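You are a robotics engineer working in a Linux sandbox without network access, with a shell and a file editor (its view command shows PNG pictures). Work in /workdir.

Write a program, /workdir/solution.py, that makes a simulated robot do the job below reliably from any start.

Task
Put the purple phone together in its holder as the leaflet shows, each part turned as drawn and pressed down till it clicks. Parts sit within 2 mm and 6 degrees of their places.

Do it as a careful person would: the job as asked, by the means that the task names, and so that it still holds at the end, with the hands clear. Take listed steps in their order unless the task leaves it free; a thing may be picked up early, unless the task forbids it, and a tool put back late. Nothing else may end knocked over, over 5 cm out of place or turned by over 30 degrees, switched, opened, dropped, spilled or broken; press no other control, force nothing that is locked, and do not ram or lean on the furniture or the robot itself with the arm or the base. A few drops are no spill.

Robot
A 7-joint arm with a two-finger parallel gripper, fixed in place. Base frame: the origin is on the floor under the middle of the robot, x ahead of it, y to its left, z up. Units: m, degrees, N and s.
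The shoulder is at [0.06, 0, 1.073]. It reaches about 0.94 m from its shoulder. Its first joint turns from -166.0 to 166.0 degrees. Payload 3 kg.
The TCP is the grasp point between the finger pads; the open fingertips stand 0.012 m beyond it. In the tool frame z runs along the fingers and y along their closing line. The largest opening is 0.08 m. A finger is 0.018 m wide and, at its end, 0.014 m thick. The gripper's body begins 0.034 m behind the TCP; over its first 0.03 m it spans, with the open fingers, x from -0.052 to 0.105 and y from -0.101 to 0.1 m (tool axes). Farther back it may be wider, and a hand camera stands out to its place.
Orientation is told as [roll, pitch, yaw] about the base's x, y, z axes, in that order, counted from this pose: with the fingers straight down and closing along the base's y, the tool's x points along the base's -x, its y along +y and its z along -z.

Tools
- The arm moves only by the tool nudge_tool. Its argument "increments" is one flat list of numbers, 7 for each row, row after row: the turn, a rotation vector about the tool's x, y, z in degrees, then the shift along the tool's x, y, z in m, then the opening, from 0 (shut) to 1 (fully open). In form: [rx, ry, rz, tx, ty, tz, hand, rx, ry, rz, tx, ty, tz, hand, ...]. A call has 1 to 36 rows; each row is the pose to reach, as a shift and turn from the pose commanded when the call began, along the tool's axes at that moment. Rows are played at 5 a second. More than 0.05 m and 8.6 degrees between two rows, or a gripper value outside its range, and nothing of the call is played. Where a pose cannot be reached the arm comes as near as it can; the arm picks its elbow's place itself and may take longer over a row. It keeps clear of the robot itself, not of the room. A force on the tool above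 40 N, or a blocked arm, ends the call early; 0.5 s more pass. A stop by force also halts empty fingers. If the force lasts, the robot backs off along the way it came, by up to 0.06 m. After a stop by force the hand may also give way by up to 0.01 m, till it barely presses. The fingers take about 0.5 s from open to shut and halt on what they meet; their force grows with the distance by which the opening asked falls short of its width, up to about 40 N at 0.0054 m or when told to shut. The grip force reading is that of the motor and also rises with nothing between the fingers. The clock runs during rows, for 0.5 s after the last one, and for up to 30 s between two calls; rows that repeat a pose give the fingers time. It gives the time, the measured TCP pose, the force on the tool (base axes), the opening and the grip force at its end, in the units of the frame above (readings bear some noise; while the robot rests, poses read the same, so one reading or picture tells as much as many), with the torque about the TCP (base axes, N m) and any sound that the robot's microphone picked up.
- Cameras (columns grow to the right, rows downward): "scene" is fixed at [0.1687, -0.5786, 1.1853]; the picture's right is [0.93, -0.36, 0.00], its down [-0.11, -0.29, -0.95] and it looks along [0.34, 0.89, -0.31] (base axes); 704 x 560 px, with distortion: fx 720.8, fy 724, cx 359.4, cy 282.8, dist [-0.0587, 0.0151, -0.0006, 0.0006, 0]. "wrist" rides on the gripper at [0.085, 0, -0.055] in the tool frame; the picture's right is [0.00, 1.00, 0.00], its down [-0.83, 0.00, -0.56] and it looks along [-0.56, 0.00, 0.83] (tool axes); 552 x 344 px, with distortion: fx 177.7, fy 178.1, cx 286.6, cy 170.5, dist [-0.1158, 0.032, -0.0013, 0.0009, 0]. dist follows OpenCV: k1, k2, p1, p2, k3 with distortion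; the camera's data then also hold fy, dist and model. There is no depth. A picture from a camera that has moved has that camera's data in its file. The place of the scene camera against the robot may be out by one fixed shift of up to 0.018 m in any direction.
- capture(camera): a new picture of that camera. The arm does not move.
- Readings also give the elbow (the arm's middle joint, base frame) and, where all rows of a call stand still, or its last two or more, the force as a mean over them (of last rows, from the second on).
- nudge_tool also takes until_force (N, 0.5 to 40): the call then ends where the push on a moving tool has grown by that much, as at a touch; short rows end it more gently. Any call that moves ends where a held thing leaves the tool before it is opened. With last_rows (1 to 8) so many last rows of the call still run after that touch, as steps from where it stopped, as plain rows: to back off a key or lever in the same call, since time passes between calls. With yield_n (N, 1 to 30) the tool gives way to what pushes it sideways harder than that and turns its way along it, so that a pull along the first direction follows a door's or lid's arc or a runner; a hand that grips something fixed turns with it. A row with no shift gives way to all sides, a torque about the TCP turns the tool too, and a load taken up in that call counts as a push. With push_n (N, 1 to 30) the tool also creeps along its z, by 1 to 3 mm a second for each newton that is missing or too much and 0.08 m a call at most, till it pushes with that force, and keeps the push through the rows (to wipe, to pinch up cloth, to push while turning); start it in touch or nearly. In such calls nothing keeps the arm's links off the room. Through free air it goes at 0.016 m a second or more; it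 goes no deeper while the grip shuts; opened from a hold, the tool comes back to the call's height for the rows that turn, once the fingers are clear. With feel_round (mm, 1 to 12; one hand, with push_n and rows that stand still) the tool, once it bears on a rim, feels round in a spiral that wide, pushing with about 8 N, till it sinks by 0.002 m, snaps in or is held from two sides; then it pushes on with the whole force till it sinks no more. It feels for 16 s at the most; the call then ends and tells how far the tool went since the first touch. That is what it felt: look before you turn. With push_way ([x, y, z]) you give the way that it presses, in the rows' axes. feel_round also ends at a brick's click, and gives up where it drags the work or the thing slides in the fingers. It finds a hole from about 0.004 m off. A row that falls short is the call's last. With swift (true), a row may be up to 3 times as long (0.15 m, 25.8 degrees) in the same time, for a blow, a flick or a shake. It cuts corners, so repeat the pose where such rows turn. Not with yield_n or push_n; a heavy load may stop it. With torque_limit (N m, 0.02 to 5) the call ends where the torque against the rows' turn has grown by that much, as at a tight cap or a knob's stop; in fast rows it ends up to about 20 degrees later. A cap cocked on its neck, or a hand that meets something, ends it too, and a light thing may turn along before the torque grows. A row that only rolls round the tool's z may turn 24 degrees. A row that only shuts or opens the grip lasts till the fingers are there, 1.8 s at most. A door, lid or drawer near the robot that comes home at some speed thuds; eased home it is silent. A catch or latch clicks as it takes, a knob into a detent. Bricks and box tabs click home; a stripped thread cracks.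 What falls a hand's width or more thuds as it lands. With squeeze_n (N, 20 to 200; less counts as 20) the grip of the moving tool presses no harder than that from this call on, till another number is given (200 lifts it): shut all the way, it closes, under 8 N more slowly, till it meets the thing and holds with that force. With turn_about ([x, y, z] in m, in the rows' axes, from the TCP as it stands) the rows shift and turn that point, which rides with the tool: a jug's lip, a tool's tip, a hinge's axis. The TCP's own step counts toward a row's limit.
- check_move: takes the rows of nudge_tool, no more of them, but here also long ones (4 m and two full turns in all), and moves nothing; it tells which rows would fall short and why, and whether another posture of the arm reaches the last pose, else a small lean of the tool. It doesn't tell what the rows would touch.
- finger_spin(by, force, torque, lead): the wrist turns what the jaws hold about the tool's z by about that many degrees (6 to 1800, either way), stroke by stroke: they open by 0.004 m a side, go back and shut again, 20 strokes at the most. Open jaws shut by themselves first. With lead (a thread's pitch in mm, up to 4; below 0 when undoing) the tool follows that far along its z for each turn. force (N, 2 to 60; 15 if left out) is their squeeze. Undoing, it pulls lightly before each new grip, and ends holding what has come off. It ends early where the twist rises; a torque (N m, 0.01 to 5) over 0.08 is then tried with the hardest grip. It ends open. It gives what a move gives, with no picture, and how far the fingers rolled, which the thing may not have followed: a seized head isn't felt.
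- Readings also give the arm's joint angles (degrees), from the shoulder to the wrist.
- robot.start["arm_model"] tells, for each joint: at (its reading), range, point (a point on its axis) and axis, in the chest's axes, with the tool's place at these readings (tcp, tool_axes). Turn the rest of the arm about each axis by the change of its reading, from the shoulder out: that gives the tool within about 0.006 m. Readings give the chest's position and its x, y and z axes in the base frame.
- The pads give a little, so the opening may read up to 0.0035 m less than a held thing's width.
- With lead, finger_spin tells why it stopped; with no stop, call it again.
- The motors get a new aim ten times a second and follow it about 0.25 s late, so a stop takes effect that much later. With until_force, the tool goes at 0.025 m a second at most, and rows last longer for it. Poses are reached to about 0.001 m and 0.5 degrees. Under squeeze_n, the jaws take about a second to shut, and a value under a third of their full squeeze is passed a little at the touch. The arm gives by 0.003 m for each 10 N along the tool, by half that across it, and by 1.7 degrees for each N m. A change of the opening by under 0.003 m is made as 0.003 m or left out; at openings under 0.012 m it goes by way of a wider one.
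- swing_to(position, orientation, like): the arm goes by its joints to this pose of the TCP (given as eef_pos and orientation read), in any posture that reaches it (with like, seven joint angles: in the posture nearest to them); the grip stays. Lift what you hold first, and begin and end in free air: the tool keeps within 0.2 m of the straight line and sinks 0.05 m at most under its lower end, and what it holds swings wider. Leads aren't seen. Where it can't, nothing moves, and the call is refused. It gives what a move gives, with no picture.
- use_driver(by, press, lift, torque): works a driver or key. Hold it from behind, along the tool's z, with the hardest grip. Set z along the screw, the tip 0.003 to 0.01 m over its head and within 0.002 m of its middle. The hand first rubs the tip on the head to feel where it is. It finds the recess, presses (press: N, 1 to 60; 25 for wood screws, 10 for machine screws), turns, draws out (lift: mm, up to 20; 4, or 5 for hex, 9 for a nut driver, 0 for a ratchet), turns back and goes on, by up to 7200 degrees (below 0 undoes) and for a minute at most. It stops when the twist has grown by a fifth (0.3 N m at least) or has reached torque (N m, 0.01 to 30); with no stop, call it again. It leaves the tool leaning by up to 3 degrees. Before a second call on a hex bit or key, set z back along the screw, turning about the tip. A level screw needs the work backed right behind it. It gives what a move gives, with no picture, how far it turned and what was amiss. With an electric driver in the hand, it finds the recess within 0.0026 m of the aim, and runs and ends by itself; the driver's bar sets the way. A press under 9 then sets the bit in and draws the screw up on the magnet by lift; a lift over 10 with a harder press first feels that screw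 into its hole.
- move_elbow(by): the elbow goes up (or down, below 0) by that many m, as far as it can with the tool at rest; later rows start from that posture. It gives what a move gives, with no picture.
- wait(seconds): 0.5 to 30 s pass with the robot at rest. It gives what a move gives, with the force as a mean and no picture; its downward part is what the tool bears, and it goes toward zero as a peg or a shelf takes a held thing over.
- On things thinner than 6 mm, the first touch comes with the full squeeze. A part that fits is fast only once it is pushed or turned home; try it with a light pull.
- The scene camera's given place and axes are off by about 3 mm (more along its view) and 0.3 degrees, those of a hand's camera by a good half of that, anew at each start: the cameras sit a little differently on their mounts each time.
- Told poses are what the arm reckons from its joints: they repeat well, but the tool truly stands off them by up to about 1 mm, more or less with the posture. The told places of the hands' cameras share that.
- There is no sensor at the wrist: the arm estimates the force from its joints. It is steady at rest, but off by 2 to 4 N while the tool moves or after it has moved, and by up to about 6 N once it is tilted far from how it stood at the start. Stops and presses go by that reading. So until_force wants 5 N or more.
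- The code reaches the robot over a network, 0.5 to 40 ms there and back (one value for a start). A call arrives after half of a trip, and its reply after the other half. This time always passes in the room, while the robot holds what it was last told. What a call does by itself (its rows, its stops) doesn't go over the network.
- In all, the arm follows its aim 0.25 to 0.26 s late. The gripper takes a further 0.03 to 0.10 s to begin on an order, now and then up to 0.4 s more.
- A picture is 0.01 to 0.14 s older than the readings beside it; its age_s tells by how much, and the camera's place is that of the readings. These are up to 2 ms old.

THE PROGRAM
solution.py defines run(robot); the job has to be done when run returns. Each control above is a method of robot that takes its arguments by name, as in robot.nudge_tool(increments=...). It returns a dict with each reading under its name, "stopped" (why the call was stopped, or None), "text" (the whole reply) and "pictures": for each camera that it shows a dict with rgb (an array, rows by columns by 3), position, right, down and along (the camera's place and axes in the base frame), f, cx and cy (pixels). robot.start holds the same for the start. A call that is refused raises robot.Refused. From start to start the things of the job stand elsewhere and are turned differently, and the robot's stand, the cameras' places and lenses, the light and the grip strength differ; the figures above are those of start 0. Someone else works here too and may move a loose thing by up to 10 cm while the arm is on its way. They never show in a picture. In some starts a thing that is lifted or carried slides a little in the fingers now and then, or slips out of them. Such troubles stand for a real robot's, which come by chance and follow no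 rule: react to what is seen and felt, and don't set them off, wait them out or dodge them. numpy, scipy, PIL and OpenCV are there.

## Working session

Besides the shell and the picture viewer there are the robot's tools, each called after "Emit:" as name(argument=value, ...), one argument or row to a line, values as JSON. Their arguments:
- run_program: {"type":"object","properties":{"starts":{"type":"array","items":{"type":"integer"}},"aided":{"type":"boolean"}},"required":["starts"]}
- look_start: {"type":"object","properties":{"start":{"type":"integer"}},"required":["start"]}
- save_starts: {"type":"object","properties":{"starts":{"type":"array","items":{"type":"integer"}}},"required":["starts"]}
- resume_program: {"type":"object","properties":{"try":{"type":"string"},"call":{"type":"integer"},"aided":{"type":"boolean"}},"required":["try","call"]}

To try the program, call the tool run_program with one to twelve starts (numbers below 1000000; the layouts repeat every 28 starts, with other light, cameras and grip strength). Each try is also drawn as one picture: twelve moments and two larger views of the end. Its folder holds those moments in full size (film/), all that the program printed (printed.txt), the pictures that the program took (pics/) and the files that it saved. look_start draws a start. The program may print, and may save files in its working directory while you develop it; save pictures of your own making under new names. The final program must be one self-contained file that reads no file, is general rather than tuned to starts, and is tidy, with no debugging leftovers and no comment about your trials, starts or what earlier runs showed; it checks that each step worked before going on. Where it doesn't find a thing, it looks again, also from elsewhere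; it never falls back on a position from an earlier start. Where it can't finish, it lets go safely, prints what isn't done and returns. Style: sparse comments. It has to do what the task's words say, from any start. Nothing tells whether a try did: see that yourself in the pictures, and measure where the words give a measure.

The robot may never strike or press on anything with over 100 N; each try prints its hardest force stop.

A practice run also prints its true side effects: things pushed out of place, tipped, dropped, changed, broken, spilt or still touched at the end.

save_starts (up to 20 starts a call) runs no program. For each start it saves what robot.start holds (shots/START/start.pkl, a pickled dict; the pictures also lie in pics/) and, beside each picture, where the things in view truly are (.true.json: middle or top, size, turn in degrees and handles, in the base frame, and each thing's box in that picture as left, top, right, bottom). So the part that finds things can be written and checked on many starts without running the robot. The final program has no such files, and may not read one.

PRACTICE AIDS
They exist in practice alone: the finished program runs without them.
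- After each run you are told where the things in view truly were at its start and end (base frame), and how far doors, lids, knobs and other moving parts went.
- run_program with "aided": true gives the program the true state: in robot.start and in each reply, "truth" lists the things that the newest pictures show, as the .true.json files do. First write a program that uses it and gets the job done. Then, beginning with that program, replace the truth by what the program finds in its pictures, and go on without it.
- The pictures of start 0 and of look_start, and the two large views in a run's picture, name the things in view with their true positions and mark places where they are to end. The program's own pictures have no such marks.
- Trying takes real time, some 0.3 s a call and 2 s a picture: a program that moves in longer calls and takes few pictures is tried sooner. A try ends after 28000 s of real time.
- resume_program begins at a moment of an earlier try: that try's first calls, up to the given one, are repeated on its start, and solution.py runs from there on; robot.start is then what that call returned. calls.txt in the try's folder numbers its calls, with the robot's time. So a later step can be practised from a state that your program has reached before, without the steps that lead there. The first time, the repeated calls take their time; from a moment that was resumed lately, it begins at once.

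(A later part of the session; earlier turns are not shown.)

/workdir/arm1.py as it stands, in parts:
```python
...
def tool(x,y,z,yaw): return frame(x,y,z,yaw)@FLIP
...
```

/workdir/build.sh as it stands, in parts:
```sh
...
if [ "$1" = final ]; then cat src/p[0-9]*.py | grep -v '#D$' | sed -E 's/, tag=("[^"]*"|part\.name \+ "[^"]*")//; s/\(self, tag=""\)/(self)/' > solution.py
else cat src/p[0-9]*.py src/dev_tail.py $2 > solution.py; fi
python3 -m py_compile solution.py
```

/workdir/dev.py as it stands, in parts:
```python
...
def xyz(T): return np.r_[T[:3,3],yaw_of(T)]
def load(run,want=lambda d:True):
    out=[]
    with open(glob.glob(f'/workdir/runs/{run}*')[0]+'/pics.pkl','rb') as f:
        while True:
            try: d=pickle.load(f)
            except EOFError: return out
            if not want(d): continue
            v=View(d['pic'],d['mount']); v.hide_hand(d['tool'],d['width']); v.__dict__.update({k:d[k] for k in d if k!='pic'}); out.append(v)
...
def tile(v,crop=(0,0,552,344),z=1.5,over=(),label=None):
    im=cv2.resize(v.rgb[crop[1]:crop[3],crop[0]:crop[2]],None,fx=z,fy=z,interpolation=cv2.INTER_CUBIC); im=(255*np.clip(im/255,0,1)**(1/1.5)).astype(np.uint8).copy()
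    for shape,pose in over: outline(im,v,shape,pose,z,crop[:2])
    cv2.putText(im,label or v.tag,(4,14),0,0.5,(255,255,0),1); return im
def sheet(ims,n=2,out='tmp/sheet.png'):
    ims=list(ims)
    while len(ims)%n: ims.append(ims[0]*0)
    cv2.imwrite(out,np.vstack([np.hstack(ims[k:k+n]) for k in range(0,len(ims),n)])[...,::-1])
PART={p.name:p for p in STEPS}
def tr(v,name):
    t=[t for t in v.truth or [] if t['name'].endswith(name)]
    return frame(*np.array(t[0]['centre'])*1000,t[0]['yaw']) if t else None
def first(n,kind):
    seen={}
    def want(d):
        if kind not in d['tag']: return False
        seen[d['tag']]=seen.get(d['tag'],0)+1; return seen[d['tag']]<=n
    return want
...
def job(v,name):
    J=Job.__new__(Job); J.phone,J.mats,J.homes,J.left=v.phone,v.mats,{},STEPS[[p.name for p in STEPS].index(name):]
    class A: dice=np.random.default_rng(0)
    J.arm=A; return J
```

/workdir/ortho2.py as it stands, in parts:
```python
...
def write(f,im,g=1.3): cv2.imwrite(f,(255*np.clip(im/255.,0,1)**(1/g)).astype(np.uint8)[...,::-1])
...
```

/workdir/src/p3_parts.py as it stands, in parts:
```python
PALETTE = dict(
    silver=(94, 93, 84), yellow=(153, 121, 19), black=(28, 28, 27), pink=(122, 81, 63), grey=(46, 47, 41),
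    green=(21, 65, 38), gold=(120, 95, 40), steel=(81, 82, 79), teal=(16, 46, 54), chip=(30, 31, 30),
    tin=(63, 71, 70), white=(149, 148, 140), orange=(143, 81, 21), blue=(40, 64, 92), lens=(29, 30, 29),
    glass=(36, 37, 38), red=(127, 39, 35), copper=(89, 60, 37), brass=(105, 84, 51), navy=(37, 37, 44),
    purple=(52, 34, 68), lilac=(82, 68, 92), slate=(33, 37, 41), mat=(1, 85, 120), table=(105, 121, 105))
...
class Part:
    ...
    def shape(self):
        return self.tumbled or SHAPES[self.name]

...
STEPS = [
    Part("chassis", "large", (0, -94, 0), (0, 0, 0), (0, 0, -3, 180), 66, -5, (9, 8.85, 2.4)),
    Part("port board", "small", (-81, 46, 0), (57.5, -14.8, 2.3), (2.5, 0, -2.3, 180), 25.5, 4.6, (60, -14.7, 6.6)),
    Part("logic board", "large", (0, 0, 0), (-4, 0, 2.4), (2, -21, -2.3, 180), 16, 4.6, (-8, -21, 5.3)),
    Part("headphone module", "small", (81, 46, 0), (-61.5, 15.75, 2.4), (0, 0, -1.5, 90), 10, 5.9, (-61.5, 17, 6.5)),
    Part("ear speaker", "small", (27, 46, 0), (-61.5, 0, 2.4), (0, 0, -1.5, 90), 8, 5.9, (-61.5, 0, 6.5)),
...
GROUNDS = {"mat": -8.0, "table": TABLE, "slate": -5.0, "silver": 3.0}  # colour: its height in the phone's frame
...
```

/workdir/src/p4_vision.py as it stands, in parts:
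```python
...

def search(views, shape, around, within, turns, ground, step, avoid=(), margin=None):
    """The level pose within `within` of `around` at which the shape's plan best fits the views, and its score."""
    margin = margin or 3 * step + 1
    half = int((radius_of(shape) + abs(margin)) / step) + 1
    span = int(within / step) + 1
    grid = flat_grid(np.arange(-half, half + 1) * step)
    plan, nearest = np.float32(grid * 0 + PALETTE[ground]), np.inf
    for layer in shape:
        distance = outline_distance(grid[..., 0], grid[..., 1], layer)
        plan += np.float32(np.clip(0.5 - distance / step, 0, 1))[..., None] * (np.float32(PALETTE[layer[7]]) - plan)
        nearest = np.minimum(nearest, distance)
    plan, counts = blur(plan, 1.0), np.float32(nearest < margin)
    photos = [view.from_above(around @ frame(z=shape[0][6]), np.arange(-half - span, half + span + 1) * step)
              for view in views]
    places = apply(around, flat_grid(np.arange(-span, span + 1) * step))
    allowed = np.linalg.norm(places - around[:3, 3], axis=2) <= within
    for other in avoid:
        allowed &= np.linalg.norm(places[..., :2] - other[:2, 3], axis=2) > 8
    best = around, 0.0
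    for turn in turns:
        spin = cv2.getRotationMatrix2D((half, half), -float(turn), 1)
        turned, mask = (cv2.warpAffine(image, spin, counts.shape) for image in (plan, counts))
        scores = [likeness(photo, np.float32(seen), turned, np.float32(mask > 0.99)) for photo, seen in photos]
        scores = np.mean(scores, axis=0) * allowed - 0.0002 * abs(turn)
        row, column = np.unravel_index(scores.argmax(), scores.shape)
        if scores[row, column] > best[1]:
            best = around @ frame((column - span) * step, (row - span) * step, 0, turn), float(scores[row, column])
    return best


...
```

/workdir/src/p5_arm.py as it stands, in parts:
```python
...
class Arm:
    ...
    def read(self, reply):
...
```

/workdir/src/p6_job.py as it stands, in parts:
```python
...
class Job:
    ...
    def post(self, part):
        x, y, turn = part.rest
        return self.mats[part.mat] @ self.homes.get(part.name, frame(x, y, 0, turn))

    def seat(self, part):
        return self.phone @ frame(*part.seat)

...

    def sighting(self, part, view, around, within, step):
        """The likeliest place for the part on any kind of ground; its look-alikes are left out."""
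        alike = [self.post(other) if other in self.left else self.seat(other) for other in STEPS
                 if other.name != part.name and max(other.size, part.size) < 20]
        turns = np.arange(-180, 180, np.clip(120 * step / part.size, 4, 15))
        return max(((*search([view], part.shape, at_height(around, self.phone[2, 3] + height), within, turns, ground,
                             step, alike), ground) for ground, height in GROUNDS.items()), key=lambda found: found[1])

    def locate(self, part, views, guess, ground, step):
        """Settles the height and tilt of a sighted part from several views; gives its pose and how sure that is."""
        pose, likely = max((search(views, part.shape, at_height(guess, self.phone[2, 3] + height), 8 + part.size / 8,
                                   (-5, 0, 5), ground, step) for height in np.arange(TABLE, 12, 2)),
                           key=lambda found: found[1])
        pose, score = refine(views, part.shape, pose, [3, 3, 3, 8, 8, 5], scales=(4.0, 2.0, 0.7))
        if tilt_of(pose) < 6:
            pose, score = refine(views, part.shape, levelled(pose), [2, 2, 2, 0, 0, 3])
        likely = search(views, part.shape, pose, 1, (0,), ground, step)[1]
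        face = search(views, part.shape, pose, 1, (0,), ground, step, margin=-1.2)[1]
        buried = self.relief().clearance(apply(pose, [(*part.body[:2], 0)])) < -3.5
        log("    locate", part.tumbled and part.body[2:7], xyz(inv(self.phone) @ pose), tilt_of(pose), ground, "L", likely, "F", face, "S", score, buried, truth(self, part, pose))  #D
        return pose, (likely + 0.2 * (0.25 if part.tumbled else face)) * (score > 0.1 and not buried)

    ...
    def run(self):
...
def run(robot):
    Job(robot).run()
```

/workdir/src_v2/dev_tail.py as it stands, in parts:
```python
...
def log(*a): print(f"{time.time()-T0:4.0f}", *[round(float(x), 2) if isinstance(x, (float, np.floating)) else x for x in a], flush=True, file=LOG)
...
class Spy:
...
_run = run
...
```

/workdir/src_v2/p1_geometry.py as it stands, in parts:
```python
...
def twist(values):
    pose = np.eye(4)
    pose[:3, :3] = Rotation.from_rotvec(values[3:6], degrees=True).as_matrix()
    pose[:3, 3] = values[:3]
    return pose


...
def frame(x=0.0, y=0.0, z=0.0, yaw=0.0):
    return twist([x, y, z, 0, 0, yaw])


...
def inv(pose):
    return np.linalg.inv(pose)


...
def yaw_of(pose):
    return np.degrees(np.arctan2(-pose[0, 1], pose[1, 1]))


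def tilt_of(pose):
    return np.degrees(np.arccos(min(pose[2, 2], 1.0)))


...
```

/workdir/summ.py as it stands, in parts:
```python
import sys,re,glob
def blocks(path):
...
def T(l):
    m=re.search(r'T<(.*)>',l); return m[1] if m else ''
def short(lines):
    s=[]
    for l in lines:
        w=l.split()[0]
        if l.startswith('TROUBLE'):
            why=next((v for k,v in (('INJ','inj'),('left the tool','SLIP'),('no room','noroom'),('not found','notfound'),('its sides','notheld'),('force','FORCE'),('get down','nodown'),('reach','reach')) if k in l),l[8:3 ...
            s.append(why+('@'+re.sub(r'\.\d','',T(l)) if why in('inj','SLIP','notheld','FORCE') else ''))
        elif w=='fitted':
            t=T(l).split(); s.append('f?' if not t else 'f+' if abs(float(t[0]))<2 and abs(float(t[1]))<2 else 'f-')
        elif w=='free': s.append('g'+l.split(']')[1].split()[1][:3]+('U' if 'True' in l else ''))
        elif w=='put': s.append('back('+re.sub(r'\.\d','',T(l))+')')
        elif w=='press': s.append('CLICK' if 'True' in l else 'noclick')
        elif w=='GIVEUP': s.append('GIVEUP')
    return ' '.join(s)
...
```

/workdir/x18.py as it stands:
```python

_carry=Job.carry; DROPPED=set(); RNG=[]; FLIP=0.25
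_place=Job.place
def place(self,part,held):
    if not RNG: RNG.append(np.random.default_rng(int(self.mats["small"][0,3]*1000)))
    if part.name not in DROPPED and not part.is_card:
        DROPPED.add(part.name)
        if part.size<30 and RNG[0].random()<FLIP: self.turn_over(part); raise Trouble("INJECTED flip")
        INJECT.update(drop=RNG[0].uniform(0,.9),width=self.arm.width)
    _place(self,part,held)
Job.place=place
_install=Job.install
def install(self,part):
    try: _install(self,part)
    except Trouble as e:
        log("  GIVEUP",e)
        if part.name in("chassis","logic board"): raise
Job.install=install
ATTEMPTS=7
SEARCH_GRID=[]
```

Emit:
run_program(
  starts=[1,4,6,9,2],
  aided=true,
)

```text
start 1: the program crashed; ended at 108 s after 58 calls; force stops 0; side effects: none; picture: runs/038_start1/film.png
truly, at the start (base frame, m): phone chassis middle [0.473, 0.525, 0.755], turned -95.0 degrees; logic board middle [0.567, 0.516, 0.753], turned -95.0 degrees; port board middle [0.652, 0.129, 0.753], turned -86.0 degrees; selfie camera middle [0.656, 0.076, 0.753], turned -86.0 degrees; ear speaker middle [0.66, 0.022, 0.753], turned -86.0 degrees; headphone module middle [0.665, -0.032, 0.753], turned -86.0 degrees; speaker block middle [0.602, 0.126, 0.754], turned -86.0 degrees; coin motor middle [0.606, 0.072, 0.753], turned -86.0 degrees; wide camera middle [0.611, 0.018, 0.753], turned -86.0 degrees; zoom camera middle [0.615, -0.036, 0.753], turned -86.0 degrees; square shield middle [0.55, 0.121, 0.752], turned -86.0 degrees; long shield middle [0.555, 0.068, 0.752], turned -86.0 degrees; micro sim middle [0.559, 0.014, 0.751], turned -86.0 degrees; memory card middle [0.563, -0.04, 0.751], turned -86.0 degrees; link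 board middle [0.499, 0.117, 0.752], turned -86.0 degrees; pouch battery middle [0.716, 0.107, 0.753], turned -86.0 degrees
truly, at the end (base frame, m): phone chassis middle [0.5, 0.488, 0.754], turned -94.0 degrees; logic board middle [0.567, 0.516, 0.753], turned -95.0 degrees; selfie camera middle [0.656, 0.076, 0.753], turned -86.0 degrees; ear speaker middle [0.66, 0.022, 0.753], turned -86.0 degrees; headphone module middle [0.665, -0.032, 0.753], turned -86.0 degrees; coin motor middle [0.606, 0.072, 0.753], turned -86.0 degrees; charging coil middle [0.724, 0.0, 0.752], turned -86.0 degrees; back shell middle [0.663, 0.507, 0.754], turned -95.0 degrees; large parts rest middle [0.565, 0.517, 0.748], turned -95.0 degrees; plus plate middle [0.515, 0.728, 0.752], turned -90.0 degrees; power bank top middle [0.6, 0.728, 0.756], turned -90.0 degrees; port cover middle [0.685, 0.7, 0.754], turned 0.0 degrees; power bank parts rest middle [0.6, 0.79, 0.748], turned -90.0 degrees; button cap middle [0.685, 0.76, 0.754], turned -90.0 degrees
Traceback (most recent call last):
  File "solution.py", line 1122, in run
    def run(robot): _run(Spy(robot))
                    ~~~~^^^^^^^^^^^^
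  File "solution.py", line 1094, in run
    Job(robot).run()
    ~~~~~~~~~~~~~~^^
  File "solution.py", line 1085, in run
    self.install(part)
    ~~~~~~~~~~~~^^^^^^
  File "solution.py", line 1136, in install
    try: _install(self,part)
         ~~~~~~~~^^^^^^^^^^^
  File "solution.py", line 1056, in install
    log("  free grip", untwist(inv(pose) @ grip.tool @ TIP @ twist([0, 0, 0, 0, 180, 0])), grip.width, grip.depth, grip.grounded, "U" * grip.usual)  #D
                                                                                                                                  ~~~~^~~~~~~~~~~~
TypeError: can't multiply sequence by non-int of type 'numpy.bool'

start 4: the program crashed; ended at 102 s after 58 calls; force stops 0; side effects: none; picture: runs/038_start4/film.png
truly, at the start (base frame, m): phone chassis middle [-0.002, 0.665, 0.755], turned -37.0 degrees; logic board middle [0.054, 0.74, 0.753], turned -37.0 degrees; port board middle [0.342, 0.496, 0.753], turned -57.0 degrees; selfie camera middle [0.371, 0.451, 0.753], turned -57.0 degrees; ear speaker middle [0.4, 0.406, 0.753], turned -57.0 degrees; headphone module middle [0.43, 0.36, 0.753], turned -57.0 degrees; speaker block middle [0.3, 0.469, 0.754], turned -57.0 degrees; coin motor middle [0.329, 0.424, 0.753], turned -57.0 degrees; wide camera middle [0.358, 0.378, 0.753], turned -57.0 degrees; zoom camera middle [0.388, 0.333, 0.753], turned -57.0 degrees; square shield middle [0.256, 0.441, 0.752], turned -57.0 degrees; long shield middle [0.285, 0.395, 0.752], turned -57.0 degrees; micro sim middle [0.315, 0.35, 0.751], turned -57.0 degrees; memory card middle [0.344, 0.305, 0.751], turned -57.0 degrees; link board middle [0.212, 0.412, 0.752], turned -57.0 degrees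; pouch battery middle [0.408, 0.507, 0.753], turned -57.0 degrees
truly, at the end (base frame, m): phone chassis middle [0.072, 0.64, 0.754], turned -40.0 degrees; logic board middle [0.054, 0.74, 0.753], turned -37.0 degrees; port board middle [0.342, 0.496, 0.753], turned -57.0 degrees; selfie camera middle [0.371, 0.451, 0.753], turned -57.0 degrees; ear speaker middle [0.4, 0.406, 0.753], turned -57.0 degrees; headphone module middle [0.43, 0.36, 0.753], turned -57.0 degrees; speaker block middle [0.3, 0.469, 0.754], turned -57.0 degrees; wide camera middle [0.358, 0.378, 0.753], turned -57.0 degrees; memory card middle [0.344, 0.305, 0.751], turned -57.0 degrees; link board middle [0.212, 0.412, 0.752], turned -57.0 degrees; pouch battery middle [0.408, 0.507, 0.753], turned -57.0 degrees; charging coil middle [0.467, 0.417, 0.752], turned -57.0 degrees; antenna cover middle [0.242, 0.367, 0.754], turned 33.0 degrees; back shell middle [0.111, 0.817, 0.754], turned -37.0 degrees; camera bezel middle [0.271, 0.322, 0.752], turned 33.0 degrees; large parts rest middle [0.053, 0.739, 0.748], turned -37.0 degrees
Traceback (most recent call last):
  File "solution.py", line 1122, in run
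    def run(robot): _run(Spy(robot))
                    ~~~~^^^^^^^^^^^^
  File "solution.py", line 1094, in run
    Job(robot).run()
    ~~~~~~~~~~~~~~^^
  File "solution.py", line 1085, in run
    self.install(part)
    ~~~~~~~~~~~~^^^^^^
  File "solution.py", line 1136, in install
    try: _install(self,part)
         ~~~~~~~~^^^^^^^^^^^
  File "solution.py", line 1056, in install
    log("  free grip", untwist(inv(pose) @ grip.tool @ TIP @ twist([0, 0, 0, 0, 180, 0])), grip.width, grip.depth, grip.grounded, "U" * grip.usual)  #D
                                                                                                                                  ~~~~^~~~~~~~~~~~
TypeError: can't multiply sequence by non-int of type 'numpy.bool'

start 6: the program crashed; ended at 119 s after 65 calls; force stops 0; side effects: none; picture: runs/038_start6/film.png
truly, at the start (base frame, m): phone chassis middle [0.02, 0.676, 0.755], turned -45.0 degrees; logic board middle [0.087, 0.742, 0.753], turned -45.0 degrees; port board middle [0.379, 0.507, 0.753], turned -45.0 degrees; selfie camera middle [0.417, 0.469, 0.753], turned -45.0 degrees; ear speaker middle [0.455, 0.431, 0.753], turned -45.0 degrees; headphone module middle [0.494, 0.393, 0.753], turned -45.0 degrees; speaker block middle [0.344, 0.471, 0.754], turned -45.0 degrees; coin motor middle [0.382, 0.433, 0.753], turned -45.0 degrees; wide camera middle [0.42, 0.395, 0.753], turned -45.0 degrees; zoom camera middle [0.459, 0.357, 0.753], turned -45.0 degrees; square shield middle [0.307, 0.434, 0.752], turned -45.0 degrees; long shield middle [0.345, 0.396, 0.752], turned -45.0 degrees; micro sim middle [0.384, 0.358, 0.751], turned -45.0 degrees; memory card middle [0.422, 0.32, 0.751],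 turned -45.0 degrees; link board middle [0.27, 0.397, 0.752], turned -45.0 degrees; pouch battery middle [0.442, 0.532, 0.753], turned -45.0 degrees
truly, at the end (base frame, m): phone chassis middle [0.171, 0.638, 0.757], turned -46.0 degrees; logic board middle [0.087, 0.742, 0.753], turned -45.0 degrees; port board middle [0.379, 0.507, 0.753], turned -45.0 degrees; selfie camera middle [0.417, 0.469, 0.753], turned -45.0 degrees; ear speaker middle [0.455, 0.431, 0.753], turned -45.0 degrees; headphone module middle [0.494, 0.393, 0.753], turned -45.0 degrees; speaker block middle [0.344, 0.471, 0.754], turned -45.0 degrees; coin motor middle [0.382, 0.433, 0.753], turned -45.0 degrees; wide camera middle [0.42, 0.395, 0.753], turned -45.0 degrees; zoom camera middle [0.459, 0.357, 0.753], turned -45.0 degrees; square shield middle [0.307, 0.434, 0.752], turned -45.0 degrees; long shield middle [0.345, 0.396, 0.752], turned -45.0 degrees; micro sim middle [0.384, 0.358, 0.751], turned -45.0 degrees; memory card middle [0.422, 0.32, 0.751], turned -45.0 degrees; link board middle [0.27, 0.397, 0.752], turned -45.0 degrees; pouch battery middle [0.442, 0.532, 0.753], turned -45.0 degrees
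Traceback (most recent call last):
  File "solution.py", line 1122, in run
    def run(robot): _run(Spy(robot))
                    ~~~~^^^^^^^^^^^^
  File "solution.py", line 1094, in run
    Job(robot).run()
    ~~~~~~~~~~~~~~^^
  File "solution.py", line 1085, in run
    self.install(part)
    ~~~~~~~~~~~~^^^^^^
  File "solution.py", line 1136, in install
    try: _install(self,part)
         ~~~~~~~~^^^^^^^^^^^
  File "solution.py", line 1056, in install
    log("  free grip", untwist(inv(pose) @ grip.tool @ TIP @ twist([0, 0, 0, 0, 180, 0])), grip.width, grip.depth, grip.grounded, "U" * grip.usual)  #D
                                                                                                                                  ~~~~^~~~~~~~~~~~
TypeError: can't multiply sequence by non-int of type 'numpy.bool'

start 9: the program crashed; ended at 336 s after 232 calls; force stops 0; side effects: none; picture: runs/038_start9/film.png
truly, at the start (base frame, m): phone chassis middle [0.009, 0.674, 0.755], turned -46.0 degrees; logic board middle [0.077, 0.739, 0.753], turned -46.0 degrees; port board middle [0.374, 0.49, 0.753], turned -50.0 degrees; selfie camera middle [0.409, 0.449, 0.753], turned -50.0 degrees; ear speaker middle [0.444, 0.408, 0.753], turned -50.0 degrees; headphone module middle [0.479, 0.367, 0.753], turned -50.0 degrees; speaker block middle [0.336, 0.458, 0.754], turned -50.0 degrees; coin motor middle [0.371, 0.417, 0.753], turned -50.0 degrees; wide camera middle [0.406, 0.375, 0.753], turned -50.0 degrees; zoom camera middle [0.441, 0.334, 0.753], turned -50.0 degrees; square shield middle [0.296, 0.424, 0.752], turned -50.0 degrees; long shield middle [0.331, 0.383, 0.752], turned -50.0 degrees; micro sim middle [0.366,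 0.342, 0.751], turned -50.0 degrees; memory card middle [0.401, 0.301, 0.751], turned -50.0 degrees; link board middle [0.257, 0.39, 0.752], turned -50.0 degrees; pouch battery middle [0.439, 0.51, 0.753], turned -50.0 degrees
truly, at the end (base frame, m): phone chassis middle [0.258, 0.626, 0.758], turned -45.0 degrees; logic board middle [0.119, 0.715, 0.747], turned -45.0 degrees; port board middle [0.289, 0.575, 0.758], turned -45.0 degrees; selfie camera middle [0.409, 0.449, 0.753], turned -50.0 degrees; ear speaker middle [0.444, 0.408, 0.753], turned -50.0 degrees; headphone module middle [0.479, 0.367, 0.753], turned -50.0 degrees; speaker block middle [0.336, 0.458, 0.754], turned -50.0 degrees; coin motor middle [0.371, 0.417, 0.753], turned -50.0 degrees; wide camera middle [0.406, 0.375, 0.753], turned -50.0 degrees; zoom camera middle [0.441, 0.334, 0.753], turned -50.0 degrees; square shield middle [0.296, 0.424, 0.752], turned -50.0 degrees; long shield middle [0.331, 0.383, 0.752], turned -50.0 degrees; micro sim middle [0.366, 0.342, 0.751], turned -50.0 degrees; memory card middle [0.401, 0.301, 0.751], turned -50.0 degrees; link board middle [0.257, 0.39, 0.752], turned -50.0 degrees; pouch battery middle [0.439, 0.51, 0.753], turned -50.0 degrees
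Traceback (most recent call last):
  File "solution.py", line 1122, in run
    def run(robot): _run(Spy(robot))
                    ~~~~^^^^^^^^^^^^
  File "solution.py", line 1094, in run
    Job(robot).run()
    ~~~~~~~~~~~~~~^^
  File "solution.py", line 1085, in run
    self.install(part)
    ~~~~~~~~~~~~^^^^^^
  File "solution.py", line 1136, in install
    try: _install(self,part)
         ~~~~~~~~^^^^^^^^^^^
  File "solution.py", line 1056, in install
    log("  free grip", untwist(inv(pose) @ grip.tool @ TIP @ twist([0, 0, 0, 0, 180, 0])), grip.width, grip.depth, grip.grounded, "U" * grip.usual)  #D
                                                                                                                                  ~~~~^~~~~~~~~~~~
TypeError: can't multiply sequence by non-int of type 'numpy.bool'

start 2: the program crashed; ended at 235 s after 151 calls; force stops 0; side effects: none; picture: runs/038_start2/film.png
truly, at the start (base frame, m): phone chassis middle [0.065, 0.657, 0.755], turned -36.0 degrees; logic board middle [0.12, 0.733, 0.753], turned -36.0 degrees; port board middle [0.42, 0.49, 0.753], turned -40.0 degrees; selfie camera middle [0.461, 0.456, 0.753], turned -40.0 degrees; ear speaker middle [0.503, 0.422, 0.753], turned -40.0 degrees; headphone module middle [0.545, 0.387, 0.753], turned -40.0 degrees; speaker block middle [0.388, 0.452, 0.754], turned -40.0 degrees; coin motor middle [0.43, 0.417, 0.753], turned -40.0 degrees; wide camera middle [0.471, 0.383, 0.753], turned -40.0 degrees; zoom camera middle [0.513, 0.349, 0.753], turned -40.0 degrees; square shield middle [0.355, 0.412, 0.752], turned -40.0 degrees; long shield middle [0.397, 0.377, 0.752], turned -40.0 degrees; micro sim middle [0.438, 0.343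, 0.751], turned -40.0 degrees; memory card middle [0.48, 0.309, 0.751], turned -40.0 degrees; link board middle [0.322, 0.372, 0.752], turned -40.0 degrees; pouch battery middle [0.48, 0.521, 0.753], turned -40.0 degrees
truly, at the end (base frame, m): phone chassis middle [0.293, 0.59, 0.758], turned -45.0 degrees; logic board middle [0.12, 0.733, 0.753], turned -36.0 degrees; port board middle [0.419, 0.491, 0.753], turned -40.0 degrees; selfie camera middle [0.461, 0.456, 0.753], turned -40.0 degrees; ear speaker middle [0.503, 0.422, 0.753], turned -40.0 degrees; headphone module middle [0.545, 0.387, 0.753], turned -40.0 degrees; speaker block middle [0.388, 0.452, 0.754], turned -40.0 degrees; coin motor middle [0.43, 0.417, 0.753], turned -40.0 degrees; wide camera middle [0.471, 0.383, 0.753], turned -40.0 degrees; zoom camera middle [0.513, 0.349, 0.753], turned -40.0 degrees; square shield middle [0.355, 0.412, 0.752], turned -40.0 degrees; long shield middle [0.397, 0.377, 0.752], turned -40.0 degrees; micro sim middle [0.438, 0.343, 0.751], turned -40.0 degrees; memory card middle [0.48, 0.309, 0.751], turned -40.0 degrees; link board middle [0.322, 0.372, 0.752], turned -40.0 degrees; pouch battery middle [0.48, 0.521, 0.753], turned -40.0 degrees
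Traceback (most recent call last):
  File "solution.py", line 1122, in run
    def run(robot): _run(Spy(robot))
                    ~~~~^^^^^^^^^^^^
  File "solution.py", line 1094, in run
    Job(robot).run()
    ~~~~~~~~~~~~~~^^
  File "solution.py", line 1085, in run
    self.install(part)
    ~~~~~~~~~~~~^^^^^^
  File "solution.py", line 1136, in install
    try: _install(self,part)
         ~~~~~~~~^^^^^^^^^^^
  File "solution.py", line 1056, in install
    log("  free grip", untwist(inv(pose) @ grip.tool @ TIP @ twist([0, 0, 0, 0, 180, 0])), grip.width, grip.depth, grip.grounded, "U" * grip.usual)  #D
                                                                                                                                  ~~~~^~~~~~~~~~~~
TypeError: can't multiply sequence by non-int of type 'numpy.bool'
```

```bash
cd /workdir && sed -i 's/"U" \* grip.usual)/"U" if grip.usual else "")/' src/p6_job.py && python3 - <<'E'
p='src/dev_tail.py'; s=open(p).read()
s=s.replace("def run(robot): _run(Spy(robot))","""def run(robot):
    try: _run(Spy(robot))
    except Exception:
        import traceback; log("  CRASH", traceback.format_exc()[-900:]); print("CRASH"); raise SystemExit(1)""")
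open(p,'w').write(s)
s=open('summ.py').read()
s=s.replace("s.append('g'+l.split(']')[1].split()[1][:3]+('U' if 'True' in l else ''))","s.append('g'+l.split(']')[1].split()[1][:3]+('U' if l.endswith('U') else ''))")
s=s.replace("s.append('f?' if not t else 'f+' if abs(float(t[0]))<2 and abs(float(t[1]))<2 else 'f-')","s.append(('F' if 'True' in l else 'f')+('?' if not t else '+' if np.hypot(float(t[0]),float(t[1]))<2.5 else '-')+('!' if t and ('True' in l)!=(int(t[4][1:])>60) else ''))")
s=s.replace("import sys,re,glob","import sys,re,glob,numpy as np")
s=s.replace("        elif w=='GIVEUP': s.append('GIVEUP')","        elif w in('GIVEUP','CRASH'): s.append(w)\n        elif w=='turned': s.append('turn@'+re.sub(r'\\.\\d','',T(l)))\n        elif w=='slid': s.append('slid@'+re.sub(r'\\.\\d','',T(l)))")
open('summ.py','w').write(s)
E
rm -rf runs/038* ; rm -f runs/03[1-4]*/pics/* runs/036*/pics/* ; ./build.sh dev x18.py
```

```text
(no output)
```

Emit:
run_program(
  starts=[1,4,6],
  aided=true,
)

```text
start 1: the program ran to its end; ended at 861 s after 415 calls; force stops 0; side effects: none; picture: runs/039_start1/film.png
truly, at the start (base frame, m): phone chassis middle [0.473, 0.525, 0.755], turned -95.0 degrees; logic board middle [0.567, 0.516, 0.753], turned -95.0 degrees; port board middle [0.652, 0.129, 0.753], turned -86.0 degrees; selfie camera middle [0.656, 0.076, 0.753], turned -86.0 degrees; ear speaker middle [0.66, 0.022, 0.753], turned -86.0 degrees; headphone module middle [0.665, -0.032, 0.753], turned -86.0 degrees; speaker block middle [0.602, 0.126, 0.754], turned -86.0 degrees; coin motor middle [0.606, 0.072, 0.753], turned -86.0 degrees; wide camera middle [0.611, 0.018, 0.753], turned -86.0 degrees; zoom camera middle [0.615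, -0.036, 0.753], turned -86.0 degrees; square shield middle [0.55, 0.121, 0.752], turned -86.0 degrees; long shield middle [0.555, 0.068, 0.752], turned -86.0 degrees; micro sim middle [0.559, 0.014, 0.751], turned -86.0 degrees; memory card middle [0.563, -0.04, 0.751], turned -86.0 degrees; link board middle [0.499, 0.117, 0.752], turned -86.0 degrees; pouch battery middle [0.716, 0.107, 0.753], turned -86.0 degrees
truly, at the end (base frame, m): phone chassis middle [0.625, 0.31, 0.758], turned -90.0 degrees; logic board middle [0.593, 0.404, 0.753], turned -95.0 degrees; port board middle [0.61, 0.253, 0.758], turned -91.0 degrees; selfie camera middle [0.656, 0.076, 0.753], turned -86.0 degrees; ear speaker middle [0.66, 0.022, 0.753], turned -86.0 degrees; headphone module middle [0.665, -0.032, 0.753], turned -86.0 degrees; speaker block middle [0.602, 0.126, 0.754], turned -86.0 degrees; coin motor middle [0.606, 0.072, 0.753], turned -86.0 degrees; wide camera middle [0.611, 0.018, 0.753], turned -86.0 degrees; zoom camera middle [0.615, -0.036, 0.753], turned -86.0 degrees; square shield middle [0.55, 0.121, 0.752], turned -86.0 degrees; long shield middle [0.555, 0.068, 0.752], turned -86.0 degrees; micro sim middle [0.559, 0.014, 0.751], turned -86.0 degrees; memory card middle [0.563, -0.04, 0.751], turned -86.0 degrees; link board middle [0.499, 0.117, 0.752], turned -86.0 degrees; pouch battery middle [0.716, 0.107, 0.753], turned -86.0 degrees
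Stopped: there is no room for the fingers beside the logic board. Not fitted: logic board, headphone module, ear speaker, selfie camera, coin motor, speaker block, square shield, zoom camera, wide camera, memory card, micro sim, long shield, link board, pouch battery, antenna cover, charging coil, back shell, camera bezel.

start 4: the program ran to its end; ended at 771 s after 381 calls; force stops 0; side effects: none; picture: runs/039_start4/film.png
truly, at the start (base frame, m): phone chassis middle [-0.002, 0.665, 0.755], turned -37.0 degrees; logic board middle [0.054, 0.74, 0.753], turned -37.0 degrees; port board middle [0.342, 0.496, 0.753], turned -57.0 degrees; selfie camera middle [0.371, 0.451, 0.753], turned -57.0 degrees; ear speaker middle [0.4, 0.406, 0.753], turned -57.0 degrees; headphone module middle [0.43, 0.36, 0.753], turned -57.0 degrees; speaker block middle [0.3, 0.469, 0.754], turned -57.0 degrees; coin motor middle [0.329, 0.424, 0.753], turned -57.0 degrees; wide camera middle [0.358, 0.378, 0.753], turned -57.0 degrees; zoom camera middle [0.388, 0.333, 0.753], turned -57.0 degrees; square shield middle [0.256, 0.441, 0.752], turned -57.0 degrees; long shield middle [0.285, 0.395, 0.752], turned -57.0 degrees; micro sim middle [0.315, 0.35, 0.751], turned -57.0 degrees; memory card middle [0.344, 0.305, 0.751], turned -57.0 degrees; link board middle [0.212, 0.412, 0.752], turned -57.0 degrees; pouch battery middle [0.408, 0.507, 0.753], turned -57.0 degrees
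truly, at the end (base frame, m): phone chassis middle [0.223, 0.59, 0.758], turned -45.0 degrees; logic board middle [0.151, 0.654, 0.755], turned -42.0 degrees; port board middle [0.253, 0.539, 0.758], turned -45.0 degrees; selfie camera middle [0.371, 0.451, 0.753], turned -57.0 degrees; ear speaker middle [0.4, 0.406, 0.753], turned -57.0 degrees; headphone module middle [0.43, 0.36, 0.753], turned -57.0 degrees; speaker block middle [0.3, 0.469, 0.754], turned -57.0 degrees; coin motor middle [0.329, 0.424, 0.753], turned -57.0 degrees; wide camera middle [0.358, 0.378, 0.753], turned -57.0 degrees; zoom camera middle [0.388, 0.333, 0.753], turned -57.0 degrees; square shield middle [0.256, 0.441, 0.752], turned -57.0 degrees; long shield middle [0.285, 0.395, 0.752], turned -57.0 degrees; micro sim middle [0.315, 0.35, 0.751], turned -57.0 degrees; memory card middle [0.344, 0.305, 0.751], turned -57.0 degrees; link board middle [0.212, 0.412, 0.752], turned -57.0 degrees; antenna cover middle [0.242, 0.367, 0.754], turned 33.0 degrees
Stopped: the logic board was not found. Not fitted: logic board, headphone module, ear speaker, selfie camera, coin motor, speaker block, square shield, zoom camera, wide camera, memory card, micro sim, long shield, link board, pouch battery, antenna cover, charging coil, back shell, camera bezel.

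start 6: the program ran to its end; ended at 712 s after 347 calls; force stops 0; side effects: none; picture: runs/039_start6/film.png
truly, at the start (base frame, m): phone chassis middle [0.02, 0.676, 0.755], turned -45.0 degrees; logic board middle [0.087, 0.742, 0.753], turned -45.0 degrees; port board middle [0.379, 0.507, 0.753], turned -45.0 degrees; selfie camera middle [0.417, 0.469, 0.753], turned -45.0 degrees; ear speaker middle [0.455, 0.431, 0.753], turned -45.0 degrees; headphone module middle [0.494, 0.393, 0.753], turned -45.0 degrees; speaker block middle [0.344, 0.471, 0.754], turned -45.0 degrees; coin motor middle [0.382, 0.433, 0.753], turned -45.0 degrees; wide camera middle [0.42, 0.395, 0.753], turned -45.0 degrees; zoom camera middle [0.459, 0.357, 0.753], turned -45.0 degrees; square shield middle [0.307, 0.434, 0.752], turned -45.0 degrees; long shield middle [0.345, 0.396, 0.752], turned -45.0 degrees; micro sim middle [0.384, 0.358, 0.751], turned -45.0 degrees; memory card middle [0.422, 0.32, 0.751], turned -45.0 degrees; link board middle [0.27, 0.397, 0.752], turned -45.0 degrees; pouch battery middle [0.442, 0.532, 0.753], turned -45.0 degrees
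truly, at the end (base frame, m): phone chassis middle [0.258, 0.626, 0.758], turned -45.0 degrees; logic board middle [0.181, 0.681, 0.755], turned -46.0 degrees; port board middle [0.288, 0.574, 0.758], turned -45.0 degrees; selfie camera middle [0.417, 0.469, 0.753], turned -45.0 degrees; ear speaker middle [0.456, 0.431, 0.753], turned -45.0 degrees; headphone module middle [0.494, 0.393, 0.753], turned -45.0 degrees; speaker block middle [0.344, 0.471, 0.754], turned -45.0 degrees; coin motor middle [0.382, 0.433, 0.753], turned -45.0 degrees; wide camera middle [0.42, 0.395, 0.753], turned -45.0 degrees; zoom camera middle [0.459, 0.357, 0.753], turned -45.0 degrees; square shield middle [0.307, 0.434, 0.752], turned -45.0 degrees; long shield middle [0.345, 0.396, 0.752], turned -45.0 degrees; micro sim middle [0.384, 0.358, 0.751], turned -45.0 degrees; memory card middle [0.422, 0.32, 0.751], turned -45.0 degrees; link board middle [0.27, 0.397, 0.752], turned -45.0 degrees; pouch battery middle [0.442, 0.532, 0.753], turned -45.0 degrees
Stopped: there is no room for the fingers beside the logic board. Not fitted: logic board, headphone module, ear speaker, selfie camera, coin motor, speaker block, square shield, zoom camera, wide camera, memory card, micro sim, long shield, link board, pouch battery, antenna cover, charging coil, back shell, camera bezel.
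```

```bash
cd /workdir && python3 summ.py 039; for s in 1 4 6; do python3 summ.py 039_start$s logic 9000 | grep -v "^search\|^refine\|^gripped\|^>>" | cut -c1-200 | head -8; done
cat > a.py <<'E'
from dev import *
ims=[]
for r in ('039_start1','039_start4','039_start6'):
    vs=load(r,first(3,'logic board inspect'))
    ims+=[tile(v,z=.95) for v in vs]
sheet(ims,3)
E
python3 a.py
```

```text
== runs/039_start1
chassis inj@-58 -50 3 y2 t22 f+ g14. back(-0 0 3 y0 t0) noclick
port boa turn@60 -106 -11 y-18 t0 inj@60 -106 -11 y-18 t0 f+ g1.5U CLICK
logic bo inj@-94 -31 -0 y-5 t14 f- f- f- noroom f- f- f- f- notfound f- f- f- noroom f- f- f- f- notfound f- f- f- f- notfound f- f- f- noroom GIVEUP
== runs/039_start4
chassis inj@-59 -29 6 y4 t0 f+ g4.2U noclick
port boa inj@132 11 -9 y-10 t0 f+ g1.3 back(-0 0 1 y1 t0) CLICK
logic bo inj@-95 -5 0 y3 t12 f- f- f- f- notfound f+ f- noroom f- f- f- f- notfound f+ f- noroom f+ f- noroom f- f- f- f- notfound GIVEUP
== runs/039_start6
chassis inj@-198 -130 0 y0 t0 f+ g6.6U noclick
port boa inj@147 -2 -9 y0 t0 f+ g1.8U CLICK
logic bo inj@-94 -15 0 y-1 t12 f- f- noroom f- f- f- f- notfound f- f- f- f- notfound f- f- noroom f- f- noroom f- f- noroom GIVEUP
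== runs/039_start1
TROUBLE INJECTED: the held thing left the tool T<-94.1 -31.2 -0.9 y-5 t14>
changes [(array([-126.44,  -41.6 ]), 54), (array([-133.92,  -42.22]), 48), (array([-59.55, -64.79]), 34), (array([-77.62, -66.82]), 20), (array([-243.9 ,  -68.65]), 47)] T<-94.1 -31.2 -0.9 y-5 t14>
close [-183.09  -47.38    3.     -4.  ] [0.43] T<87.7 22.3 -3.9 y-1 t14>
locate None [-196.01  -50.9    -7.66   -5.53] 0.0 silver L 0.38 F 0.22 S 0.11 False T<99.6 29.4 6.8 y0 t14>
fitted False [-196.01  -50.9    -7.66   -5.53] 0.0 0.42 T<99.6 29.4 6.8 y0 t14>
close [-56.08 -19.71 -13.8    8.  ] [0.5] T<-39.2 -6.1 12.9 y-13 t14>
locate None [-53.43 -19.06  -8.56   5.29] 0.0 table L 0.42 F 0.11 S 0.04 False T<-41.6 -8.4 7.7 y-10 t14>
== runs/039_start4
TROUBLE INJECTED: the held thing left the tool T<-95.6 -5.7 0.3 y3 t12>
changes [(array([-114.24,  -25.22]), 60), (array([-126.48,  -26.72]), 58), (array([-57.86, -17.8 ]), 47), (array([-43.34, -18.98]), 45), (array([-260.18,  -31.48]), 59)] T<-95.6 -5.7 0.3 y3 t12>
close [-55.28 -25.22 -13.8    4.  ] [0.37] T<-38.9 22.3 14.1 y-1 t12>
locate None [-40.95 -22.5    2.88   3.73] 0.0 table L 0.4 F 0.09 S 0.02 False T<-53.5 20.4 -2.6 y-1 t12>
fitted False [-40.95 -22.5    2.88   3.73] 0.0 0.0 T<-53.5 20.4 -2.6 y-1 t12>
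close [-16.25  26.13 -13.8  176.  ] [0.52] T<77.0 37.3 14.1 y-173 t12>
locate None [ -3.91  20.72  -0.52 179.53] 0.0 table L 0.54 F 0.14 S 0.07 False T<91.5 27.1 0.8 y-176 t12>
== runs/039_start6
TROUBLE INJECTED: the held thing left the tool T<-94.2 -15.8 0.8 y-1 t12>
changes [(array([-123.57,  -29.87]), 80), (array([-133.27,  -29.96]), 66), (array([-58.9 , -28.52]), 56), (array([-49.89, -28.37]), 35), (array([-241.02,  -52.69]), 64)] T<-94.2 -15.8 0.8 y-1 t12>
close [-179.06  -27.56    3.     -0.  ] [0.39] T<84.8 11.7 -2.2 y-1 t12>
locate None [-194.36  -29.78  -11.09   -0.5 ] 0.0 silver L 0.38 F 0.19 S 0.09 False T<100.0 14.8 11.9 y-0 t12>
fitted False [-194.36  -29.78  -11.09   -0.5 ] 0.0 0.0 T<100.0 14.8 11.9 y-0 t12>
close [-20.75  18.87   3.   176.  ] [0.43] T<70.9 39.7 -2.2 y-177 t12>
locate None [ -5.26  20.81   0.49 177.41] 6.91 silver L 0.52 F 0.14 S 0.13 False T<87.2 40.6 0.3 y-178 t12>
```

View /workdir/tmp/sheet.png

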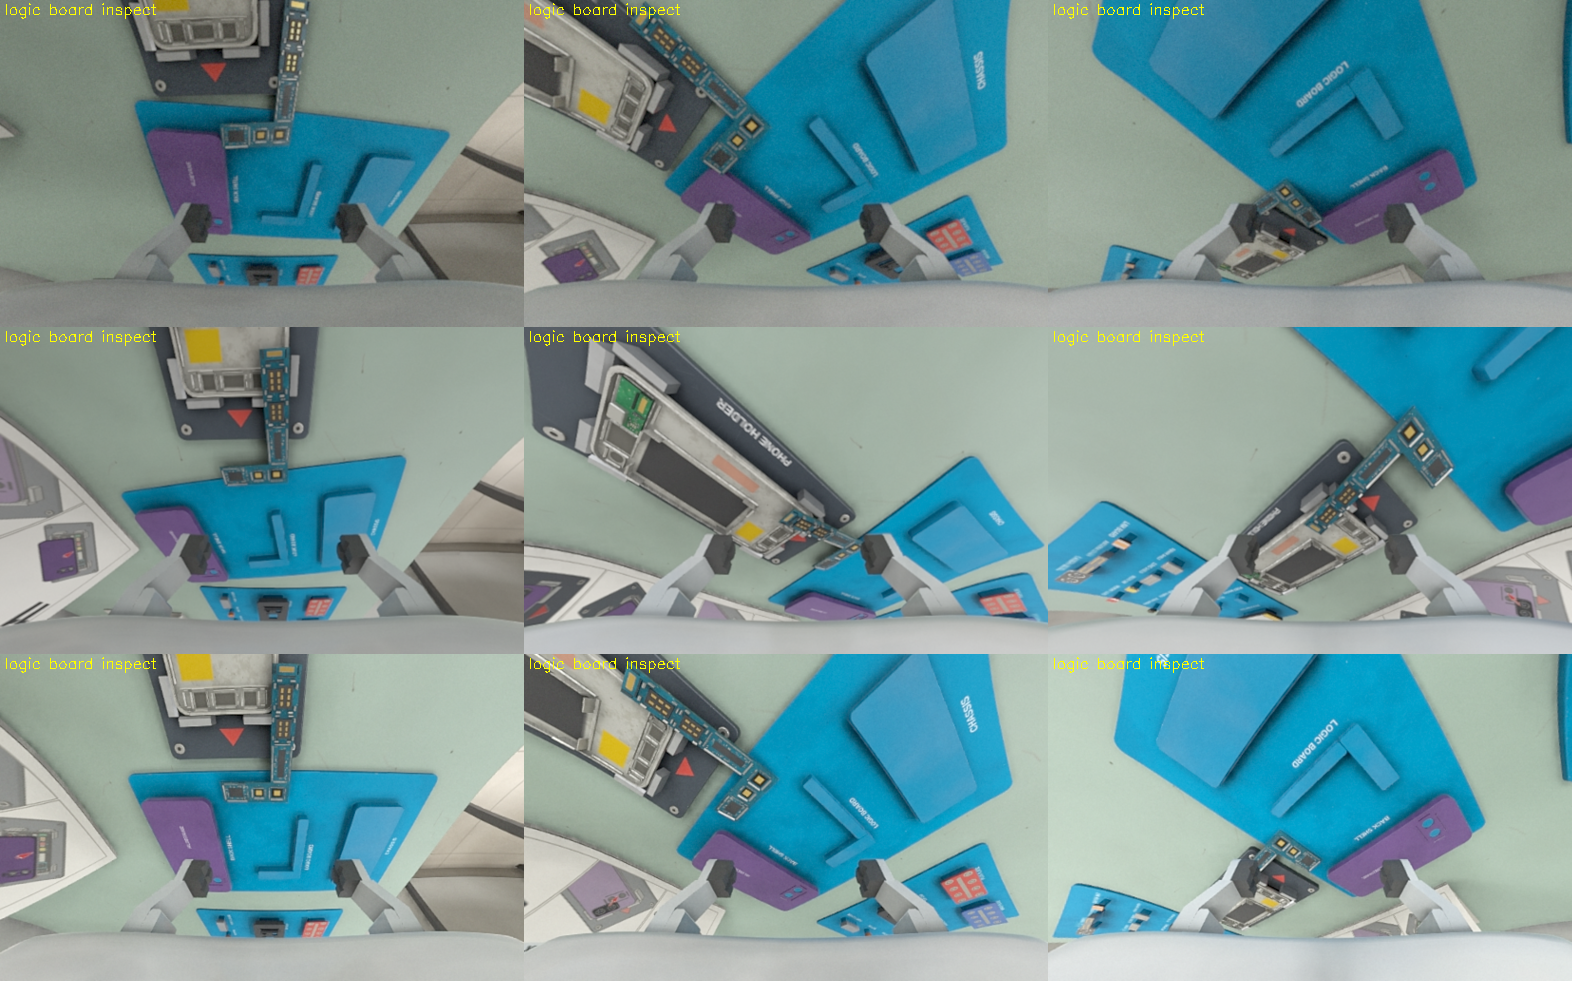

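```bash
cd /workdir && python3 - <<'E'
p='src/p4_vision.py'; s=open(p).read()
s=s.replace('''def search(views, shape, around, within, turns, ground, step, avoid=(), margin=None):
    """The level pose within `within` of `around` at which the shape's plan best fits the views, and its score."""
    margin = margin or 3 * step + 1
''','''def search(views, shape, around, within, turns, ground, step, avoid=()):
    """The pose in the plane of `around` at which the shape's plan best fits the views, and its score.

    With no `ground` colour to surround the plan, only the pattern on its face counts.
    """
    margin = 3 * step + 1 if ground else -1.2
''').replace("grid * 0 + PALETTE[ground])","grid * 0 + PALETTE[ground or shape[0][7]])")
open(p,'w').write(s)
p='src/p6_job.py'; s=open(p).read()
s=s.replace("(0,), ground, step, margin=-1.2)[1]","(0,), None, step)[1]")
a=s.index('    def sighting('); b=s.index('    def locate(')
s=s[:a]+'''    def sighting(self, part, view, spot, within, step):
        """The likeliest pose of the part round a spot, its score and the ground on which it shows."""
        if part.size > 30:  # it keeps its heading, but may lean on things
            turns = np.arange(-42, 43, 6)
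            trials = [(ground, height, lean) for ground in ("mat", "table", None) for height in (-10, -3, 4)
                      for lean in ((0, 0), (14, 0), (-14, 0), (0, 11), (0, -11))]
        else:
            turns = np.arange(-180, 180, np.clip(120 * step / part.size, 6, 15))
            trials = [(ground, height, (0, 0)) for ground, height in GROUNDS.items()]
        alike = [self.post(other) if other in self.left else self.seat(other) for other in STEPS
                 if other.name != part.name and max(other.size, part.size) < 20]
        around = frame(*spot[:2, 3], self.phone[2, 3], yaw_of(self.phone))
        return max(((*search([view], part.shape, around @ twist([0, 0, height, *lean, 0]), within, turns, ground, step,
                             alike), ground) for ground, height, lean in trials), key=lambda found: found[1])

'''+s[b:]
open(p,'w').write(s)
E
cat > a.py <<'E'
from dev import *
for r,n in (('039_start1','logic board'),('039_start4','logic board'),('039_start6','logic board'),('039_start1','chassis'),('037_start1','pouch battery'),('037_start6','back shell'),('037_start4','back shell'),('037_start4','charging coil')):
    vs=load(r,first(3,n+' inspect')); v=vs[0]; J=job(v,n); p=PART[n]; t0=time.time(); T=tr(v,n)
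    spot=v.tool@frame(85-15-.4*(1.5*p.size+12) if r[:3]=='039' else 85-15-.4*(1.2*p.size+8))
    pose,l,g=J.sighting(p,v,spot,9+.9*p.size,p.size/40); print(r,n,xyz(inv(v.phone)@pose),round(tilt_of(pose)),round(l,2),g,'true',T is not None and xyz(inv(v.phone)@T),round(time.time()-t0))
    pose,l=J.locate(p,vs,pose,g,p.size/40)
E
python3 a.py
```

```text
039_start1 logic board [-184.58  -50.56    1.9    -6.18] 14 0.55 mat true [-94.07 -31.23  -0.88  -5.15] 8
    locate None [-194.82  -51.07   -5.86   -6.71] 8.49 mat L 0.48 F 0.16 S 0.08 False 
039_start4 logic board [-95.59  -4.73   0.58   5.89] 11 0.54 None true [-95.63  -5.66   0.32   3.04] 9
    locate None [-95.87  -5.97   0.17   3.04] 12.29 None L 0.58 F 0.58 S 0.32 False 
039_start6 logic board [-94.99 -15.21  -4.49  -0.  ] 11 0.59 None true [-94.21 -15.83   0.82  -0.96] 8
    locate None [-93.43 -15.75  -0.22  -1.04] 12.4 None L 0.6 F 0.6 S 0.36 False 
039_start1 chassis [-63.31 -50.72 -14.68  -0.  ] 14 0.87 None true [-58.12 -50.19   3.12   1.89] 10
    locate None [-57.88 -49.56  -0.91   1.09] 22.98 None L 0.87 F 0.87 S 0.52 False 
037_start1 pouch battery [ 76.67  60.57 -11.02 -12.36] 14 0.86 None true [ 78.8   59.65  -7.08 -11.01] 5
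    locate None [ 78.16  59.14  -8.72 -11.27] 10.39 None L 0.87 F 0.87 S 0.6 False 
037_start6 back shell [-29.77  20.63   0.67   0.  ] 11 0.41 table true False 10
    locate None [-33.24  14.52  -2.42   0.94] 0.0 table L 0.26 F 0.01 S 0.01 True 
037_start4 back shell [-173.73   59.26    4.      0.  ] 0 0.42 mat true False 9
    locate None [-169.28   58.07   -0.98    5.82] 7.09 mat L 0.44 F 0.1 S 0.4 False 
037_start4 charging coil [161.07  30.34  -5.04  -6.18] 14 0.95 None true False 5
    locate None [161.59  30.12  -4.06  -6.62] 16.64 None L 0.97 F 0.97 S 0.59 False 
```

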